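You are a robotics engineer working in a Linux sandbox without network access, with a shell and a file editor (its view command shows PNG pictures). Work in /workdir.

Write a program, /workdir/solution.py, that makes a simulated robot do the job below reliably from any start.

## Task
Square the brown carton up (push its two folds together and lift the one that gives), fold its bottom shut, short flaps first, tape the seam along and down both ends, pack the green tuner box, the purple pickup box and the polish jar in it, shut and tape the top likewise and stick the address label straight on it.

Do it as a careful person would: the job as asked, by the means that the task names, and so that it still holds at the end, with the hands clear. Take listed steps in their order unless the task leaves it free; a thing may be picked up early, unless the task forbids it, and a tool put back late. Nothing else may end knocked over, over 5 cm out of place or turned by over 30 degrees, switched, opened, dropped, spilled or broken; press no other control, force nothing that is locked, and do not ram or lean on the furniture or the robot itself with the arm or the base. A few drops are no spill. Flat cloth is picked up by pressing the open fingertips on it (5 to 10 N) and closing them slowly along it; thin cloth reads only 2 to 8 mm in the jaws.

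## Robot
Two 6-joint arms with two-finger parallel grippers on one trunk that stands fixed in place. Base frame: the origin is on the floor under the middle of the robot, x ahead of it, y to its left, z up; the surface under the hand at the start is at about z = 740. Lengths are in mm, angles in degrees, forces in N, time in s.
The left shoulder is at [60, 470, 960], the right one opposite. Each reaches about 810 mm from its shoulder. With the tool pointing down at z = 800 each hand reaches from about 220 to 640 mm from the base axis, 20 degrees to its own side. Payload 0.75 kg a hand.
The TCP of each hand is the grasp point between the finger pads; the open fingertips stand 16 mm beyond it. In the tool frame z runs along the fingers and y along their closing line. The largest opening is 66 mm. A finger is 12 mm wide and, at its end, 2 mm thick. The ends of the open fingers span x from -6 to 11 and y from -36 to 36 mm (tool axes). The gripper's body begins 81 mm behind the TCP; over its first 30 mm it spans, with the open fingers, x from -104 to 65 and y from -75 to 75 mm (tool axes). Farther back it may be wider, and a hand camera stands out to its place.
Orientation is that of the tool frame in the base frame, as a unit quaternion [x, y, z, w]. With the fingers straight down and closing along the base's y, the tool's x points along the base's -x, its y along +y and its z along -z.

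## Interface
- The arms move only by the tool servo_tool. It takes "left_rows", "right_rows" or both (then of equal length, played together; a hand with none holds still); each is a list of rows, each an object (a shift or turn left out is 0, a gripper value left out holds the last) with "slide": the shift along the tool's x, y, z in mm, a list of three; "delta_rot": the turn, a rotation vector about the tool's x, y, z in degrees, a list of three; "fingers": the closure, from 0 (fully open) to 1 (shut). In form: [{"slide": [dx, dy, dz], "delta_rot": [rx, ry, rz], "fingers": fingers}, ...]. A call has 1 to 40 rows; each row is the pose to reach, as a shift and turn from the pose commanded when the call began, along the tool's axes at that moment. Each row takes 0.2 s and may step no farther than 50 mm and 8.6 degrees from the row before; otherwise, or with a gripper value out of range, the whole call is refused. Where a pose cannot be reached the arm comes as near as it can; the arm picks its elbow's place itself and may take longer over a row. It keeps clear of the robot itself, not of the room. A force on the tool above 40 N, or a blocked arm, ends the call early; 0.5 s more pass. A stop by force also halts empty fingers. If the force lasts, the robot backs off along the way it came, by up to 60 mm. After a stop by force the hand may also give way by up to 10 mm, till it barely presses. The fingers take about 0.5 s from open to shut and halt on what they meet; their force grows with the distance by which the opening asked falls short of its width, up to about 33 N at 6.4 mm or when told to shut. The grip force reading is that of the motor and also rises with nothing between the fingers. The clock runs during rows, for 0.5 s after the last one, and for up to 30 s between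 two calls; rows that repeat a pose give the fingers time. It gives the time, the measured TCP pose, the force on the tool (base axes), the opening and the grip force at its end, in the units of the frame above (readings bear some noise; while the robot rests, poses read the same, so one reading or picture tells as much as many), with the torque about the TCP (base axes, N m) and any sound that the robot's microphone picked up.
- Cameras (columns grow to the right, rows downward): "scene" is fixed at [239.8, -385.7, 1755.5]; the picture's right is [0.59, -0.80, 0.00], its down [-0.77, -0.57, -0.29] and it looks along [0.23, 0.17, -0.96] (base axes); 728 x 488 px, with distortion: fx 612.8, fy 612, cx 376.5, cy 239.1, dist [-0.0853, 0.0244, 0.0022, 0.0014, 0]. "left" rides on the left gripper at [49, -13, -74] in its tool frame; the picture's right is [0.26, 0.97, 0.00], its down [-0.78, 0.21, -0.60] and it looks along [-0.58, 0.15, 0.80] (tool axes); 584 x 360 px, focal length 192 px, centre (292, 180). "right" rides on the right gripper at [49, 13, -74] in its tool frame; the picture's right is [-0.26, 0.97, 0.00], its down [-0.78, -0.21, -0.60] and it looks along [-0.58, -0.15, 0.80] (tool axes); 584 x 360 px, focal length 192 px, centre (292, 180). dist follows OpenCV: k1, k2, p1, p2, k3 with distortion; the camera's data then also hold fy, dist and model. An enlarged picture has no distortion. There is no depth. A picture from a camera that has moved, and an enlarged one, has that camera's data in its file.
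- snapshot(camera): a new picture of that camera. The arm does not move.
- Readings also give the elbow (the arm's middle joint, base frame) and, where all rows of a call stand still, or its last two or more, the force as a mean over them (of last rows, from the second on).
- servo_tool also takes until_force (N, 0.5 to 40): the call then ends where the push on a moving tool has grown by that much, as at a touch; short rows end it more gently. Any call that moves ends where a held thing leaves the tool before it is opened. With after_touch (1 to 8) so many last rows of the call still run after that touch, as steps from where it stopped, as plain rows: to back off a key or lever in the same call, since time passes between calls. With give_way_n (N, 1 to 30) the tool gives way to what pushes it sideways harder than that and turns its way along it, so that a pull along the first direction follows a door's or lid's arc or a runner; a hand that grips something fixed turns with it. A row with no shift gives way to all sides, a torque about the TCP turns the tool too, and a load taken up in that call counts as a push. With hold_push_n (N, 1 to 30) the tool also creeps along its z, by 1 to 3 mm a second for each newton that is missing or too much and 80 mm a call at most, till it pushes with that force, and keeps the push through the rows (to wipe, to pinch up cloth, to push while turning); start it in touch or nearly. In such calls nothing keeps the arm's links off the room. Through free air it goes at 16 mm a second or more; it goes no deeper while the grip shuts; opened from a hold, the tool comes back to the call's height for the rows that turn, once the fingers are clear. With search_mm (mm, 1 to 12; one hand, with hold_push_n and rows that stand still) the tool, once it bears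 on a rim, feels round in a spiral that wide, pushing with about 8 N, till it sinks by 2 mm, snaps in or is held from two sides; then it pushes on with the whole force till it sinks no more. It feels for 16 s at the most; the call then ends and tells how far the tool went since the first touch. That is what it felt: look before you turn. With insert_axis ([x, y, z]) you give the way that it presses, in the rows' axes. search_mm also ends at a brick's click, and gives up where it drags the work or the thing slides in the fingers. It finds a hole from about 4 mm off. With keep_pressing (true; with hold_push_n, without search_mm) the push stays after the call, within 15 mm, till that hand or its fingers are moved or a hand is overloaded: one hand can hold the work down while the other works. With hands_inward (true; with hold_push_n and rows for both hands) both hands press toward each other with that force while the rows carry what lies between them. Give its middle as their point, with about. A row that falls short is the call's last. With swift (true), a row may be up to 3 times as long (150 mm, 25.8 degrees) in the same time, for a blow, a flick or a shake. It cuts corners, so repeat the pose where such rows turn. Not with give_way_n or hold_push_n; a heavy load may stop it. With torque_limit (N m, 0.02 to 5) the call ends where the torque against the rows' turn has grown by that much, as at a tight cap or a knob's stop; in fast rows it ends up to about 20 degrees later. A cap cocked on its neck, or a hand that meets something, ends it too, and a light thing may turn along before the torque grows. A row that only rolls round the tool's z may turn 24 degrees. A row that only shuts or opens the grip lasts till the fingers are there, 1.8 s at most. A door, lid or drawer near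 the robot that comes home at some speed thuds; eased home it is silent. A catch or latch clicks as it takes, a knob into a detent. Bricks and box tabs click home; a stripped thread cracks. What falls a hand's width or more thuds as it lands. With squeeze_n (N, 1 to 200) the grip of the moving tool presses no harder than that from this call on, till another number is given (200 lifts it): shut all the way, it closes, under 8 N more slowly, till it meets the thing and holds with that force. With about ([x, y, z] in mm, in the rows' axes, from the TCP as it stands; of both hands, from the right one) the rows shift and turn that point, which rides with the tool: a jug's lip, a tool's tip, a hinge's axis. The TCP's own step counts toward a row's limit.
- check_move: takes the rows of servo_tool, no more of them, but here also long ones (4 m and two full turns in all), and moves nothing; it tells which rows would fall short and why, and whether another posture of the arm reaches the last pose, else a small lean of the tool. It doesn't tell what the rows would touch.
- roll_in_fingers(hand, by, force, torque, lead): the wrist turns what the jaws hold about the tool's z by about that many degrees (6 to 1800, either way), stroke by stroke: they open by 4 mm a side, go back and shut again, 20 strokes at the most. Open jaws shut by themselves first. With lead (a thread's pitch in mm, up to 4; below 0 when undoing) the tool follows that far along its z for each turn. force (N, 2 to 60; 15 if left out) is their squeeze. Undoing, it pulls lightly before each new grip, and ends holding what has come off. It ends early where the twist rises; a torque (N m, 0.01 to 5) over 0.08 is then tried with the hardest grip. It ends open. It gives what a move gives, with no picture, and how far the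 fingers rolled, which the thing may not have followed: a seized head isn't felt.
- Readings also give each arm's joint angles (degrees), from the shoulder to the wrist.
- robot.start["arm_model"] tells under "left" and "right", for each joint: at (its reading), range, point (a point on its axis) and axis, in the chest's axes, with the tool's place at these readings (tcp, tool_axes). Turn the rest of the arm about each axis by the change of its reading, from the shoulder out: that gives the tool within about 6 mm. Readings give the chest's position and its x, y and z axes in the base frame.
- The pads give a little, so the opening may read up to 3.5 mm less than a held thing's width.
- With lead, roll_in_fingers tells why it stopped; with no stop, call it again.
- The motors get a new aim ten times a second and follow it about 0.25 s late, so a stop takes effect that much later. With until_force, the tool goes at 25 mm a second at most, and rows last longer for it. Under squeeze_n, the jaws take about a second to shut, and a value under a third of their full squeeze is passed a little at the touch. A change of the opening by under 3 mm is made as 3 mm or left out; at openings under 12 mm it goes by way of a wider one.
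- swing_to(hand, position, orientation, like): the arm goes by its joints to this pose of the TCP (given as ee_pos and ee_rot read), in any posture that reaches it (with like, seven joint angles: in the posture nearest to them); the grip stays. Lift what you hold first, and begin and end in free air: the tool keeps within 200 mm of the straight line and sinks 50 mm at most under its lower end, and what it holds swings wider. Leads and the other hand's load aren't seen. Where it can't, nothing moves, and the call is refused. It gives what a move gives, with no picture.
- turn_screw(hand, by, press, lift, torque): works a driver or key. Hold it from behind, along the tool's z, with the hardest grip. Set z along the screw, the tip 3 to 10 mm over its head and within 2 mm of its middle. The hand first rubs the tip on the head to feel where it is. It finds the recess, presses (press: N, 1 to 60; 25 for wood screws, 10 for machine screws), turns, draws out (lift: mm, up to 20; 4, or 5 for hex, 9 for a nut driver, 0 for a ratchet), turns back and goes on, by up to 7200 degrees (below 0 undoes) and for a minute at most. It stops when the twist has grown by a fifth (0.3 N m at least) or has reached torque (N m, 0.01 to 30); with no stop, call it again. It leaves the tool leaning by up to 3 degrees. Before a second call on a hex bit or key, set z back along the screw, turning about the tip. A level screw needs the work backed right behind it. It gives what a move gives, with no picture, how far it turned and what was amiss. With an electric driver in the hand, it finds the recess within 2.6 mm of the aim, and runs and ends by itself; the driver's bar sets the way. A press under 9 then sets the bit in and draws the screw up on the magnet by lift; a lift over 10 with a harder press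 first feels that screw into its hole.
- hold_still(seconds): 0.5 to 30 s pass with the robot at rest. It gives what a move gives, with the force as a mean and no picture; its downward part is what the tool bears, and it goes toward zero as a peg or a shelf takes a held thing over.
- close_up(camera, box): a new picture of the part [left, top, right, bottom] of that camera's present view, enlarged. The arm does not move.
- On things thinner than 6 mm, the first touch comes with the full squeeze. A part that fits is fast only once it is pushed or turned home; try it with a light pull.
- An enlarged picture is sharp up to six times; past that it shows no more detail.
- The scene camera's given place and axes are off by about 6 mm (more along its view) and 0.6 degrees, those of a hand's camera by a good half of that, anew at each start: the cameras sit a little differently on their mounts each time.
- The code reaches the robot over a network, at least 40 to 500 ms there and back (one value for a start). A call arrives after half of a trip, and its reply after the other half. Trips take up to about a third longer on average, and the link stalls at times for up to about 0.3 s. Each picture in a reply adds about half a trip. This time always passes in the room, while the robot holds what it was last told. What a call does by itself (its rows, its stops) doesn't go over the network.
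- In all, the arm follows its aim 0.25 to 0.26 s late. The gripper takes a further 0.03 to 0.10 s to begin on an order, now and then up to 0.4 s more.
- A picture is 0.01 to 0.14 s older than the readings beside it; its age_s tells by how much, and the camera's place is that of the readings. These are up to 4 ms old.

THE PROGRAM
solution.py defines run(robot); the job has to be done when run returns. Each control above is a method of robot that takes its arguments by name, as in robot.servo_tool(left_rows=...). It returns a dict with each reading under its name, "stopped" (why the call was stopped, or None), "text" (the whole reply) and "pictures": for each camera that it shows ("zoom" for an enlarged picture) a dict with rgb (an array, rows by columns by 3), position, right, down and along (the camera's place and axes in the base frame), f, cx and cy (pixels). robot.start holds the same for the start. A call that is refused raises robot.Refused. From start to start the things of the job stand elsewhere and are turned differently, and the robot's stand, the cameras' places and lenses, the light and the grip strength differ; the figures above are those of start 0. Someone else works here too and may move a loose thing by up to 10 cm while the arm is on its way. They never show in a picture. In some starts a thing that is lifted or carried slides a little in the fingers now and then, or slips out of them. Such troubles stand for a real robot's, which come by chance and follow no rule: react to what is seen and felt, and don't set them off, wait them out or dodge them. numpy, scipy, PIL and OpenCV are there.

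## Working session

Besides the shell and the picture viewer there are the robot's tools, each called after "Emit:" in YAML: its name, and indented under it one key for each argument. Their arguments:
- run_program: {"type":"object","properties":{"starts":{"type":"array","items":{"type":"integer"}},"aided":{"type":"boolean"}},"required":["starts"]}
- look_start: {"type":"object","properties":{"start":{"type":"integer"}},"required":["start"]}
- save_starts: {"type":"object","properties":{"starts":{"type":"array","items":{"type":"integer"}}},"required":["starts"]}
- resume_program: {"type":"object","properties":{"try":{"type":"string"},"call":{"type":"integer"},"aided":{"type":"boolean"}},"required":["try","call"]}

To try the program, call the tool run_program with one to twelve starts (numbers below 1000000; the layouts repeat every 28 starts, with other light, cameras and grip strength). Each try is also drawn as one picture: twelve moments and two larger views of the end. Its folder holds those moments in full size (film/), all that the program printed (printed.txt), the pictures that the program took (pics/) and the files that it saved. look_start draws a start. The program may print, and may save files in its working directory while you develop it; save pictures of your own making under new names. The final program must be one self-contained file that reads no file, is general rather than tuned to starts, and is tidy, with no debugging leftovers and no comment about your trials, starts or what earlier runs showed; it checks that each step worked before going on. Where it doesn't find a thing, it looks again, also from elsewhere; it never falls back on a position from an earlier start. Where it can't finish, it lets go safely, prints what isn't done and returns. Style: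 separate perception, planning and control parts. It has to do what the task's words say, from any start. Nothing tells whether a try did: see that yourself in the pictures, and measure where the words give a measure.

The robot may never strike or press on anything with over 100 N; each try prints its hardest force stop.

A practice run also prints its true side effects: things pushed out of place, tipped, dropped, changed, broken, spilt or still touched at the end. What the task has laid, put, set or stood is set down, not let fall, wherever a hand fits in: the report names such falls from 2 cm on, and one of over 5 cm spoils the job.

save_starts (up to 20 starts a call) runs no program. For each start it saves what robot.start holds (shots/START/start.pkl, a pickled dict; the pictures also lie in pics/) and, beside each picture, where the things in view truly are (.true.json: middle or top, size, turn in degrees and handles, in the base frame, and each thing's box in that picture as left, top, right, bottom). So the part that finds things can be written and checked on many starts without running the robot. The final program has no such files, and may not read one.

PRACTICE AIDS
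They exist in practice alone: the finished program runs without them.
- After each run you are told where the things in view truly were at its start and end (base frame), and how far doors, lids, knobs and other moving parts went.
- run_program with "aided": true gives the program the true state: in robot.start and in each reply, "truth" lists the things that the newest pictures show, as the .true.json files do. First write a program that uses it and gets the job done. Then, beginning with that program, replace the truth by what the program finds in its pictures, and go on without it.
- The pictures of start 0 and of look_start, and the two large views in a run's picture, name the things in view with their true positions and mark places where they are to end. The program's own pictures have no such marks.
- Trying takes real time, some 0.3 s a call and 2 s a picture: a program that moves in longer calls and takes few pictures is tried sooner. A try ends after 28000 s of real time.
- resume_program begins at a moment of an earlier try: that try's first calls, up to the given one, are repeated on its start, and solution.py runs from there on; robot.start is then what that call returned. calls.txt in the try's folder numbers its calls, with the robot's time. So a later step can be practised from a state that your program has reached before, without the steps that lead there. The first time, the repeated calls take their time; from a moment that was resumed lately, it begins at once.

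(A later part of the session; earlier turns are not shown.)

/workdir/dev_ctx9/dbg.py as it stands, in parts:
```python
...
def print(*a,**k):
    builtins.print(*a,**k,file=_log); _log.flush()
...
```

Emit:
run_program:
  starts: [32,44,47,5]
  aided: true

```text
start 32: the program ran to its end; ended at 257 s after 155 calls; force stops 2, the hardest at 55 N; side effects: parts carton right is still touched; pc pickup is still touched; pc tuners is still touched; pc polish is still touched; picture: runs/057_start32/film.png
truly, at the start (base frame, mm): brown carton middle [445.0, -115.0, 742.0], turned -90.0 degrees; green tuner box middle [444.0, 108.0, 757.0], turned 102.0 degrees; brown carton inside top [400.0, -115.0, 828.0], turned -90.0 degrees; purple pickup box middle [332.0, 126.0, 759.0], turned 155.0 degrees; polish jar middle [353.0, 249.0, 761.0], turned -56.0 degrees; address label middle [516.0, 125.0, 815.0], turned -90.0 degrees; brown carton front bottom flap middle [351.0, -115.0, 742.0], turned to 0.0 degrees (shut 90.0, open 0.0); brown carton left bottom flap middle [355.0, -80.0, 749.0], turned to 0.0 degrees (shut 90.0, open 0.0); brown carton left wall middle [445.0, -80.0, 749.0], turned to 2.0 degrees (shut 90.0, open 0.0); brown carton back bottom flap middle [351.0, -285.0, 752.0], turned to 0.0 degrees (shut 90.0, open 0.0); brown carton back wall middle [445.0, -285.0, 752.0], turned to 178.0 degrees (shut 90.0, open 0.0); brown carton front top flap middle [539.0, -115.0, 742.0], turned to 0.0 degrees (shut 90.0, open 0.0); brown carton left top flap middle [535.0, -80.0, 749.0], turned to 0.0 degrees (shut 90.0, open 0.0); brown carton back top flap middle [539.0, -285.0, 752.0], turned to 0.0 degrees (shut 90.0, open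 0.0); label feeder middle [576.0, 125.0, 777.0], turned -90.0 degrees; leaflet middle [784.0, -200.0, 873.0], turned -90.0 degrees
truly, at the end (base frame, mm): brown carton middle [481.0, -395.0, 966.0], turned -122.0 degrees; green tuner box middle [-6.0, 84.0, 850.0], turned -1.0 degrees; brown carton inside top [393.0, -353.0, 963.0], turned -122.0 degrees; purple pickup box middle [4.0, -84.0, 852.0], turned -178.0 degrees; polish jar middle [5.0, 0.0, 854.0], turned -56.0 degrees; address label middle [516.0, 125.0, 815.0], turned -90.0 degrees; brown carton right wall middle [408.0, -371.0, 1123.0], turned to 67.2 degrees (shut 90.0, open 0.0); brown carton right bottom flap middle [339.0, -422.0, 1098.0], turned to -0.0 degrees (shut 90.0, open 0.0); brown carton back wall middle [372.0, -286.0, 1046.0], turned to 112.8 degrees (shut 90.0, open 0.0); brown carton back bottom flap middle [300.0, -339.0, 1020.0], turned to 0.0 degrees (shut 90.0, open 0.0); brown carton right top flap middle [478.0, -319.0, 1147.0], turned to -0.0 degrees (shut 90.0, open 0.0); brown carton back top flap middle [445.0, -232.0, 1071.0], turned to 0.0 degrees (shut 90.0, open 0.0); brown carton front bottom flap middle [408.0, -448.0, 941.0], turned to 1.3 degrees (shut 90.0, open 0.0); brown carton front top flap middle [553.0, -341.0, 992.0], turned to 1.1 degrees (shut 90.0, open 0.0); brown carton left wall middle [445.0, -310.0, 890.0], turned to 67.2 degrees (shut 90.0, open 0.0); brown carton left bottom flap middle [375.0, -361.0, 865.0], turned to 0.1 degrees (shut 90.0, open 0.0)
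truly, parts that move: brown carton front bottom flap turns from 90 (shut) to 0 (open) degrees: 0 at the start, 0 to 1.3 on the way, 1.3 at the end; brown carton left bottom flap turns from 90 (shut) to 0 (open) degrees: 0 at the start, 0 to 0.1 on the way, 0.1 at the end; brown carton left wall turns from 90 (shut) to 0 (open) degrees: 2 at the start, 2 to 135 on the way, 67.2 at the end; brown carton back bottom flap turns from 90 (shut) to 0 (open) degrees: 0 at the start, 0 to 0 on the way, 0 at the end; brown carton back wall turns from 90 (shut) to 0 (open) degrees: 178 at the start, 45 to 178 on the way, 112.8 at the end; brown carton front top flap turns from 90 (shut) to 0 (open) degrees: 0 at the start, 0 to 1.2 on the way, 1.1 at the end; brown carton left top flap turns from 90 (shut) to 0 (open) degrees: 0 at the start, 0 to 0 on the way, -0 at the end; brown carton back top flap turns from 90 (shut) to 0 (open) degrees: 0 at the start, 0 to 0 on the way, 0 at the end
FAILED square_up Trouble('the carton is not to be seen')

start 44: the program ran to its end; ended at 254 s after 142 calls; force stops 1, the hardest at 40 N; side effects: parts carton right is still touched; pc pickup is still touched; pc tuners is still touched; pc polish is still touched; picture: runs/057_start44/film.png
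truly, at the start (base frame, mm): brown carton middle [358.0, -65.0, 742.0], turned -89.0 degrees; green tuner box middle [417.0, 122.0, 757.0], turned 1.0 degrees; brown carton inside top [313.0, -65.0, 828.0], turned -89.0 degrees; purple pickup box middle [308.0, 157.0, 759.0], turned -82.0 degrees; polish jar middle [442.0, 275.0, 761.0], turned -12.0 degrees; address label middle [557.0, 112.0, 815.0], turned -81.0 degrees; brown carton left wall middle [357.0, -30.0, 749.0], turned to 2.0 degrees (shut 90.0, open 0.0); brown carton left bottom flap middle [267.0, -31.0, 749.0], turned to 0.0 degrees (shut 90.0, open 0.0); brown carton front bottom flap middle [264.0, -66.0, 742.0], turned to 0.0 degrees (shut 90.0, open 0.0); brown carton back wall middle [359.0, -235.0, 752.0], turned to 178.0 degrees (shut 90.0, open 0.0); brown carton left top flap middle [447.0, -29.0, 749.0], turned to 0.0 degrees (shut 90.0, open 0.0); brown carton front top flap middle [451.0, -64.0, 742.0], turned to 0.0 degrees (shut 90.0, open 0.0); brown carton back bottom flap middle [266.0, -236.0, 752.0], turned to 0.0 degrees (shut 90.0, open 0.0); brown carton back top flap middle [453.0, -234.0, 752.0], turned to 0.0 degrees (shut 90.0, open 0.0); label feeder middle [616.0, 122.0, 777.0], turned -81.0 degrees
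truly, at the end (base frame, mm): brown carton middle [469.0, -411.0, 964.0], turned -122.0 degrees; green tuner box middle [3.0, -80.0, 850.0], turned -1.0 degrees; brown carton inside top [382.0, -366.0, 962.0], turned -122.0 degrees; purple pickup box middle [0.0, 2.0, 852.0], turned 179.0 degrees; polish jar middle [7.0, 86.0, 854.0], turned -13.0 degrees; address label middle [557.0, 112.0, 815.0], turned -81.0 degrees; brown carton right wall middle [397.0, -386.0, 1120.0], turned to 67.6 degrees (shut 90.0, open 0.0); brown carton right bottom flap middle [326.0, -435.0, 1096.0], turned to -0.0 degrees (shut 90.0, open 0.0); brown carton back wall middle [363.0, -299.0, 1044.0], turned to 112.4 degrees (shut 90.0, open 0.0); brown carton back bottom flap middle [289.0, -350.0, 1018.0], turned to 0.0 degrees (shut 90.0, open 0.0); brown carton right top flap middle [468.0, -336.0, 1145.0], turned to -0.0 degrees (shut 90.0, open 0.0); brown carton back top flap middle [437.0, -247.0, 1070.0], turned to 0.0 degrees (shut 90.0, open 0.0); brown carton front bottom flap middle [394.0, -462.0, 939.0], turned to 0.8 degrees (shut 90.0, open 0.0); brown carton front top flap middle [543.0, -359.0, 990.0], turned to 0.6 degrees (shut 90.0, open 0.0); brown carton left wall middle [435.0, -324.0, 888.0], turned to 67.6 degrees (shut 90.0, open 0.0); brown carton left bottom flap middle [364.0, -373.0, 863.0], turned to -0.0 degrees (shut 90.0, open 0.0)
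truly, parts that move: brown carton left wall turns from 90 (shut) to 0 (open) degrees: 2 at the start, 2 to 135 on the way, 67.6 at the end; brown carton left bottom flap turns from 90 (shut) to 0 (open) degrees: 0 at the start, 0 to 0 on the way, -0 at the end; brown carton front bottom flap turns from 90 (shut) to 0 (open) degrees: 0 at the start, 0 to 0.9 on the way, 0.8 at the end; brown carton back wall turns from 90 (shut) to 0 (open) degrees: 178 at the start, 45 to 178 on the way, 112.4 at the end; brown carton left top flap turns from 90 (shut) to 0 (open) degrees: 0 at the start, 0 to 0 on the way, 0 at the end; brown carton front top flap turns from 90 (shut) to 0 (open) degrees: 0 at the start, 0 to 0.6 on the way, 0.6 at the end; brown carton back bottom flap turns from 90 (shut) to 0 (open) degrees: 0 at the start, 0 to 0 on the way, 0 at the end; brown carton back top flap turns from 90 (shut) to 0 (open) degrees: 0 at the start, 0 to 0 on the way, 0 at the end
FAILED square_up Trouble('the carton is not to be seen')

start 47: the program ran to its end; ended at 510 s after 251 calls; force stops 10, the hardest at 47 N; side effects: pc pickup is still touched; pc tuners is still touched; pc polish is still touched; picture: runs/057_start47/film.png
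truly, at the start (base frame, mm): brown carton middle [318.0, -164.0, 742.0], turned -70.0 degrees; green tuner box middle [387.0, 226.0, 757.0], turned 53.0 degrees; brown carton inside top [276.0, -179.0, 828.0], turned -70.0 degrees; purple pickup box middle [332.0, 44.0, 759.0], turned 92.0 degrees; polish jar middle [281.0, 309.0, 761.0], turned -52.0 degrees; address label middle [410.0, 50.0, 815.0], turned -73.0 degrees; label feeder middle [467.0, 68.0, 777.0], turned -73.0 degrees; brown carton left top flap middle [390.0, -100.0, 749.0], turned to 0.0 degrees (shut 90.0, open 0.0); brown carton left wall middle [305.0, -131.0, 749.0], turned to 2.0 degrees (shut 90.0, open 0.0); brown carton left bottom flap middle [221.0, -162.0, 749.0], turned to 0.0 degrees (shut 90.0, open 0.0); brown carton front bottom flap middle [229.0, -196.0, 742.0], turned to 0.0 degrees (shut 90.0, open 0.0); brown carton front top flap middle [406.0, -132.0, 742.0], turned to 0.0 degrees (shut 90.0, open 0.0); brown carton back wall middle [376.0, -324.0, 752.0], turned to 178.0 degrees (shut 90.0, open 0.0); brown carton back bottom flap middle [288.0, -356.0, 752.0], turned to 0.0 degrees (shut 90.0, open 0.0); brown carton back top flap middle [464.0, -291.0, 752.0], turned to 0.0 degrees (shut 90.0, open 0.0); leaflet middle [698.0, -129.0, 873.0], turned -102.0 degrees
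truly, at the end (base frame, mm): brown carton middle [401.0, -210.0, 909.0], turned 35.0 degrees; green tuner box middle [6.0, -85.0, 850.0], turned 0.0 degrees; brown carton inside top [338.0, -147.0, 949.0], turned 35.0 degrees; purple pickup box middle [6.0, 75.0, 852.0], turned -179.0 degrees; polish jar middle [7.0, -3.0, 854.0], turned -51.0 degrees; address label middle [410.0, 50.0, 815.0], turned -73.0 degrees; red tape gun middle [471.0, -608.0, 769.0], turned 20.0 degrees; brown carton front bottom flap middle [373.0, -228.0, 997.0], turned to -0.5 degrees (shut 90.0, open 0.0); brown carton right bottom flap middle [397.0, -103.0, 1000.0], turned to 63.3 degrees (shut 90.0, open 0.0); brown carton back bottom flap middle [278.0, -79.0, 997.0], turned to -3.2 degrees (shut 90.0, open 0.0); brown carton left bottom flap middle [273.0, -195.0, 940.0], turned to 65.5 degrees (shut 90.0, open 0.0); brown carton right wall middle [447.0, -71.0, 952.0], turned to 87.3 degrees (shut 90.0, open 0.0); brown carton back wall middle [307.0, -63.0, 909.0], turned to 92.7 degrees (shut 90.0, open 0.0); brown carton left wall middle [261.0, -202.0, 866.0], turned to 87.3 degrees (shut 90.0, open 0.0); brown carton right top flap middle [469.0, -57.0, 866.0], turned to 8.5 degrees (shut 90.0, open 0.0); brown carton front top flap middle [428.0, -191.0, 821.0], turned to 1.2 degrees (shut 90.0, open 0.0)
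truly, parts that move: brown carton left top flap turns from 90 (shut) to 0 (open) degrees: 0 at the start, 0 to 0 on the way, -0 at the end; brown carton left wall turns from 90 (shut) to 0 (open) degrees: 2 at the start, 2 to 135 on the way, 87.3 at the end; brown carton left bottom flap turns from 90 (shut) to 0 (open) degrees: 0 at the start, -0.4 to 121.8 on the way, 65.5 at the end; brown carton front bottom flap turns from 90 (shut) to 0 (open) degrees: 0 at the start, -5.2 to 5.8 on the way, -0.5 at the end; brown carton front top flap turns from 90 (shut) to 0 (open) degrees: 0 at the start, -1.4 to 7.4 on the way, 1.2 at the end; brown carton back wall turns from 90 (shut) to 0 (open) degrees: 178 at the start, 45 to 178 on the way, 92.7 at the end; brown carton back bottom flap turns from 90 (shut) to 0 (open) degrees: 0 at the start, -22.5 to 50.2 on the way, -3.2 at the end; brown carton back top flap turns from 90 (shut) to 0 (open) degrees: 0 at the start, -6.1 to 2.3 on the way, -0.2 at the end
FAILED wipe_tail Trouble('no way to reach the tail')

start 5: the program ran to its end; ended at 438 s after 268 calls; force stops 0; side effects: pc pickup is still touched; pc tuners is still touched; pc polish is still touched; picture: runs/057_start5/film.png
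truly, at the start (base frame, mm): brown carton middle [491.0, -70.0, 742.0], turned -85.0 degrees; green tuner box middle [544.0, 180.0, 757.0], turned -90.0 degrees; brown carton inside top [447.0, -73.0, 828.0], turned -85.0 degrees; purple pickup box middle [436.0, 155.0, 759.0], turned -22.0 degrees; polish jar middle [483.0, 323.0, 761.0], turned -119.0 degrees; address label middle [605.0, 245.0, 815.0], turned -111.0 degrees; brown carton left bottom flap middle [399.0, -42.0, 749.0], turned to 0.0 degrees (shut 90.0, open 0.0); brown carton front bottom flap middle [398.0, -77.0, 742.0], turned to 0.0 degrees (shut 90.0, open 0.0); brown carton left wall middle [488.0, -35.0, 749.0], turned to 2.0 degrees (shut 90.0, open 0.0); brown carton back bottom flap middle [412.0, -247.0, 752.0], turned to 0.0 degrees (shut 90.0, open 0.0); brown carton back wall middle [505.0, -239.0, 752.0], turned to 178.0 degrees (shut 90.0, open 0.0); brown carton left top flap middle [578.0, -27.0, 749.0], turned to 0.0 degrees (shut 90.0, open 0.0); brown carton front top flap middle [585.0, -62.0, 742.0], turned to 0.0 degrees (shut 90.0, open 0.0); label feeder middle [661.0, 224.0, 777.0], turned -111.0 degrees
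truly, at the end (base frame, mm): green tuner box middle [2.0, 1.0, 850.0], turned 179.0 degrees; brown carton inside top [462.0, -22.0, 828.0], turned -92.0 degrees; purple pickup box middle [5.0, -81.0, 852.0], turned -1.0 degrees; polish jar middle [4.0, 84.0, 854.0], turned -119.0 degrees; address label middle [605.0, 246.0, 815.0], turned -111.0 degrees; red tape gun middle [574.0, -442.0, 769.0], turned 9.0 degrees; label feeder middle [661.0, 224.0, 777.0], turned -111.0 degrees; brown carton left wall middle [507.0, 12.0, 749.0], turned to 2.0 degrees (shut 90.0, open 0.0); brown carton left bottom flap middle [418.0, 15.0, 749.0], turned to 0.0 degrees (shut 90.0, open 0.0); brown carton left top flap middle [597.0, 10.0, 749.0], turned to 0.0 degrees (shut 90.0, open 0.0); brown carton front bottom flap middle [413.0, -20.0, 742.0], turned to 0.0 degrees (shut 90.0, open 0.0); brown carton back wall middle [501.0, -193.0, 752.0], turned to 178.0 degrees (shut 90.0, open 0.0); brown carton back bottom flap middle [408.0, -190.0, 752.0], turned to 0.1 degrees (shut 90.0, open 0.0); brown carton right top flap middle [590.0, -230.0, 745.0], turned to -0.0 degrees (shut 90.0, open 0.0); brown carton front top flap middle [600.0, -26.0, 742.0], turned to 0.1 degrees (shut 90.0, open 0.0); brown carton back top flap middle [595.0, -195.0, 752.0], turned to 0.1 degrees (shut 90.0, open 0.0)
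truly, parts that move: brown carton left bottom flap turns from 90 (shut) to 0 (open) degrees: 0 at the start, 0 to 0 on the way, 0 at the end; brown carton front bottom flap turns from 90 (shut) to 0 (open) degrees: 0 at the start, 0 to 0 on the way, 0 at the end; brown carton left wall turns from 90 (shut) to 0 (open) degrees: 2 at the start, 2 to 5.6 on the way, 2 at the end; brown carton back bottom flap turns from 90 (shut) to 0 (open) degrees: 0 at the start, 0 to 0.1 on the way, 0.1 at the end; brown carton back wall turns from 90 (shut) to 0 (open) degrees: 178 at the start, 174.4 to 178 on the way, 178 at the end; brown carton left top flap turns from 90 (shut) to 0 (open) degrees: 0 at the start, 0 to 0 on the way, 0 at the end; brown carton front top flap turns from 90 (shut) to 0 (open) degrees: 0 at the start, 0 to 0.1 on the way, 0.1 at the end; brown carton right bottom flap turns from 90 (shut) to 0 (open) degrees: -0 at the start, -0 to -0 on the way, 0 at the end
FAILED square_up Trouble('the carton would not open')
```

```bash
cd /workdir; sed -n '/stand_up done/,$p' runs/057_start47/log.txt | cut -c1-130 | head -48; echo; sed -n '/clear_table done/,$p' runs/057_start5/log.txt | cut -c1-120; head -2 runs/057_start5/log.txt | tail -1
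```

```text
     ~ stand_up done #145 t=306 cpu 1: C 295,-285,876 y-53.0 t90; wall 91; Blrfb 0,0,1,0; Tlrfb 0,0,1,0
plan work (400, -200, 44) 1.5
   see #151 0.94 365,-229,37,92,-2,0,1,2 err 1,1,0,0
     ~ slid C 323,-273,877 y-38.0 t90; wall 81; Blrfb 0,0,1,0; Tlrfb -,0,1,0
[short] #157 t=335 | R 440,-211,918 lag 1,-2,-4 F 0,3,9 w 56
     ~  C 329,-265,876 y-42.0 t90; wall 87; Blrfb 0,101,1,-1; Tlrfb -,0,0,2
   see #164 0.92 385,-199,48,87,-1,1,50,0 err -1,1,0,0
[short] #168 t=354 | R 379,-156,918 lag -2,1,-4 F 3,0,8 w 55
     ~  C 328,-266,876 y-43.0 t90; wall 87; Blrfb 101,53,-1,-1; Tlrfb 0,-,0,1
   see #175 0.80 392,-205,47,87,51,-2,54,-1 err 0,1,0,0
plan (88, 50, 180) (-83, 40, -10, 36, 180) (-60, 52, 180)
[press 11] #177 t=374 | R 424,-293,917 lag 2,3,2 F 1,-1,15 w 0
[press 20] #181 t=381 | L 390,-86,916 lag 2,-6,11 F 4,-6,19 w 16
     ~ low C 331,-267,876 y-43.0 t90; wall 87; Blrfb 121,106,-1,1; Tlrfb 0,0,1,0
[24] #183 t=383 | L 393,-85,925 lag -5,-9,4 F -2,16,18 w 16
     ~  C 331,-267,876 y-43.0 t90; wall 87; Blrfb 111,106,-1,14; Tlrfb 0,0,1,0
[56] #185 t=386 | L 386,-92,934 lag 2,-4,-1 F -6,20,11 w 3
     ~  C 329,-271,876 y-42.0 t90; wall 87; Blrfb 107,106,-1,50; Tlrfb 0,0,2,0
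[slid up] #188 t=392 | L 374,-111,992 lag 1,1,-1 F 0,2,-6 w 18
     ~  C 330,-270,876 y-43.0 t90; wall 87; Blrfb 92,106,-1,24; Tlrfb 0,-,2,0
[56 high] #190 t=395 | L 361,-129,993 lag -5,-3,-25 F -3,24,8 w 12 q 80,55,38,-70,72,29
     ~  C 327,-289,876 y-38.0 t90; wall 87; Blrfb 79,106,-1,26; Tlrfb 0,-,7,0
[88] #192 t=399 | L 349,-144,966 lag -12,-8,-26 F 6,-9,16 w 57
     ~  C 326,-291,876 y-38.0 t90; wall 87; Blrfb 81,106,-1,33; Tlrfb 0,-,7,0
[press 16] #195 t=402 | L 352,-140,962 lag -13,-11,-19 F 6,-4,17 w 57
[press 22] #198 t=406 | L 361,-124,949 lag -5,-6,-11 F 0,8,24 w 4
     ~ back C 324,-311,876 y-34.0 t90; wall 87; Blrfb 66,105,0,1; Tlrfb 0,-,5,-5
   !202 stopped in row 4 (right hand): the force on the tool passed its limit at 40 N (the readings are from after the
   !203 stopped in row 21 (right hand): the force on the tool passed its limit at 40 N (the readings are from after th
   !204 stopped in row 3 (right hand): the force on the tool passed its limit at 47 N (the readings are from after the
[press 15] #204 t=423 | R 378,-229,947 lag 0,0,0 F 0,1,2 w 0
     ~ front C 303,-306,876 y-42.0 t90; wall 89; Blrfb 66,63,1,2; Tlrfb 0,-,-1,0
[press 19] #209 t=430 | L 377,-182,964 lag -6,-4,-26 F -2,5,1 w 40 q 70,52,38,-30,47,39
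[hold] #210 t=432 | L 377,-181,962 lag -6,-5,-24 F 1,-4,4 w 40 q 70,52,38,-30,47,40
     ~ close_flaps done #211 t=432 cpu 5: C 355,-346,876 y-24.0 t90; wall 88; Blrfb 65,63,1,3; Tlrfb 0,-,2,0
   see #216 0.13 0.61 394,-265,66,89,90,89,90,90 err 2,1,0,0
plan 30 (55, -68, 5.75) [130, 40, 0]
[gun] #222 t=460 | R 431,-639,858 lag 0,-2,4 F 0,0,-12 w 22
   gun err 4,-3,0
   !224 stopped in row 1 (right hand): the force on the tool passed its limit at 40 N (the readings are from after the
   !225 stopped in row 4 (right hand): the force on the tool passed its limit at 40 N (the readings are from after the
  gun #225 -151,3,-87 phi -28 lag 0,0,0 F 18,4,-5 w 22
   !226 stopped in row 3 (right hand): the force on the tool passed its limit at 40 N (the readings are from after the
  gun #226 -131,5,-89 phi -32 lag 0,0,0 F 17,4,-5 w 22
[steady] #229 t=477 | L 384,-187,1017 lag -10,-1,-80 F 7,-14,19 w 0 q 61,46,42,16,38,-22
   !230 stopped in row 3 (right hand): the force on the tool passed its limit at 40 N (the readings are from after the
  gun #230 -114,16,-124 phi -30 lag 0,0,0 F 11,3,-4 w 22
     ~  C 348,-346,876 y-25.0 t90; wall 88; Blrfb 66,63,1,2; Tlrfb 0,8,-,-1

     ~ clear_table done #69 t=153 cpu 2: wall 2
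plan flat [499.2 -59.1] 6
plan (-90, 0) 75 0.7
   see #74 0.87 499,-58,5,2,0,0,1,1 err 8,12,0,0
   rise 2.5 shift 8.6
[lifted] #100 t=198 | R 498,-302,820 lag -2,11,2 F -1,-8,-7 w 66
     ~  C 494,-56,758 y-86.0 t8; wall 2
   see #109 0.99 502,-48,5,2,0,1,1,2 err 8,10,1,0
plan flat [501.6 -47.6] 5
plan (-90, 0) 75 0.6
   see #114 0.88 502,-47,4,2,0,1,2,2 err 8,11,0,0
   rise 2.4 shift 7.3
[lifted] #139 t=252 | R 498,-291,820 lag -2,11,2 F -1,-8,-7 w 66
     ~  C 498,-45,758 y-87.0 t8; wall 2
   see #148 0.99 504,-38,3,2,1,1,2,2 err 7,10,1,0
plan flat [504.2 -37.6] 3
plan (-90, 0) 100 0.8
   see #153 0.92 504,-37,3,2,-1,3,2,2 err 7,11,1,0
   rise 2.2 shift 7.1
[lifted] #179 t=308 | R 494,-282,818 lag -2,11,3 F -1,-8,-8 w 66
     ~  C 501,-36,758 y-89.0 t8; wall 2
   see #188 0.99 507,-28,1,2,0,3,2,2 err 7,11,1,0
plan flat [507.1 -27.9] 1
plan (-75, 0) 100 0.9
   see #193 0.91 507,-29,2,2,1,4,2,2 err 7,10,2,0
   rise 2.3 shift 6.4
[lifted] #218 t=364 | R 491,-274,819 lag -3,11,3 F -1,-9,-7 w 66
     ~  C 504,-29,758 y-90.0 t7; wall 2
   see #227 1.00 510,-20,0,2,1,4,2,2 err 7,11,1,0
plan flat [510.3 -20.3] 0
plan (-75, 0) 100 0.9
   see #232 0.96 510,-21,0,2,1,5,2,2 err 7,10,1,0
   rise 2.3 shift 7.1
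[lifted] #258 t=422 | R 489,-266,820 lag -2,11,2 F 0,-8,-7 w 66
     ~  C 507,-21,755 y-91.0 t6; wall 5
   see #267 0.99 513,-12,-1,2,1,4,2,2 err 7,11,1,0
FAILED square_up #267 Trouble('the carton would not open') square_up:1776 < run:2201
     ~ end C 506,-23,742 y-92.0 t0; wall 2
[end] #268 t=437 | L 478,170,1040 lag -2,-1,1 F -1,0,-7 w 0 | R 477,-382,1041 lag -1,0,0 F 6,0,-3 w 66
  err tape  16,12,1 label 3,14,1 leafl ? green 3,12,1 purpl 3,11,1 polis 66,-162,0 carton 8,11,1,0 | [-0.9  0.1 -0.2 -1.4  2.   2.2] [ 1.  -0.1 -0.   1.  -3.8 -3.6]
```

```bash
cd /workdir; ls runs/057_start47/pics/*scene.png | sed 's/.*pics.//' | tr '\n' ' ' | cut -c200-; python3 - <<'E'
from PIL import Image
import glob
fs=sorted(glob.glob('runs/057_start47/pics/*scene.png'))
fs=[f for f in fs if 200<int(f.split('/')[-1][:3])<226][1:7]
print([f[-13:-10] for f in fs])
ims=[Image.open(f).crop((250,120,520,360)).resize((486,432),Image.LANCZOS) for f in fs]
m=Image.new('RGB',(486*3,864))
for i,im in enumerate(ims): m.paste(im.point(lambda v:min(255,int(255*(v/200)**0.7))),((i%3)*486,(i//3)*432))
m.save('tmp/m.jpg',quality=85)
E
```

```text
_scene.png 169_scene.png 170_scene.png 176_scene.png 181_scene.png 183_scene.png 189_scene.png 194_scene.png 200_scene.png 207_scene.png 209_scene.png 211_scene.png 214_scene.png 216_scene.png 218_scene.png 224_scene.png 230_scene.png 236_scene.png 241_scene.png 257_scene.png 259_scene.png 264_scene.png 268_scene.png 276_scene.png 277_scene.png 
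['209', '211', '214', '216', '218', '224']
```

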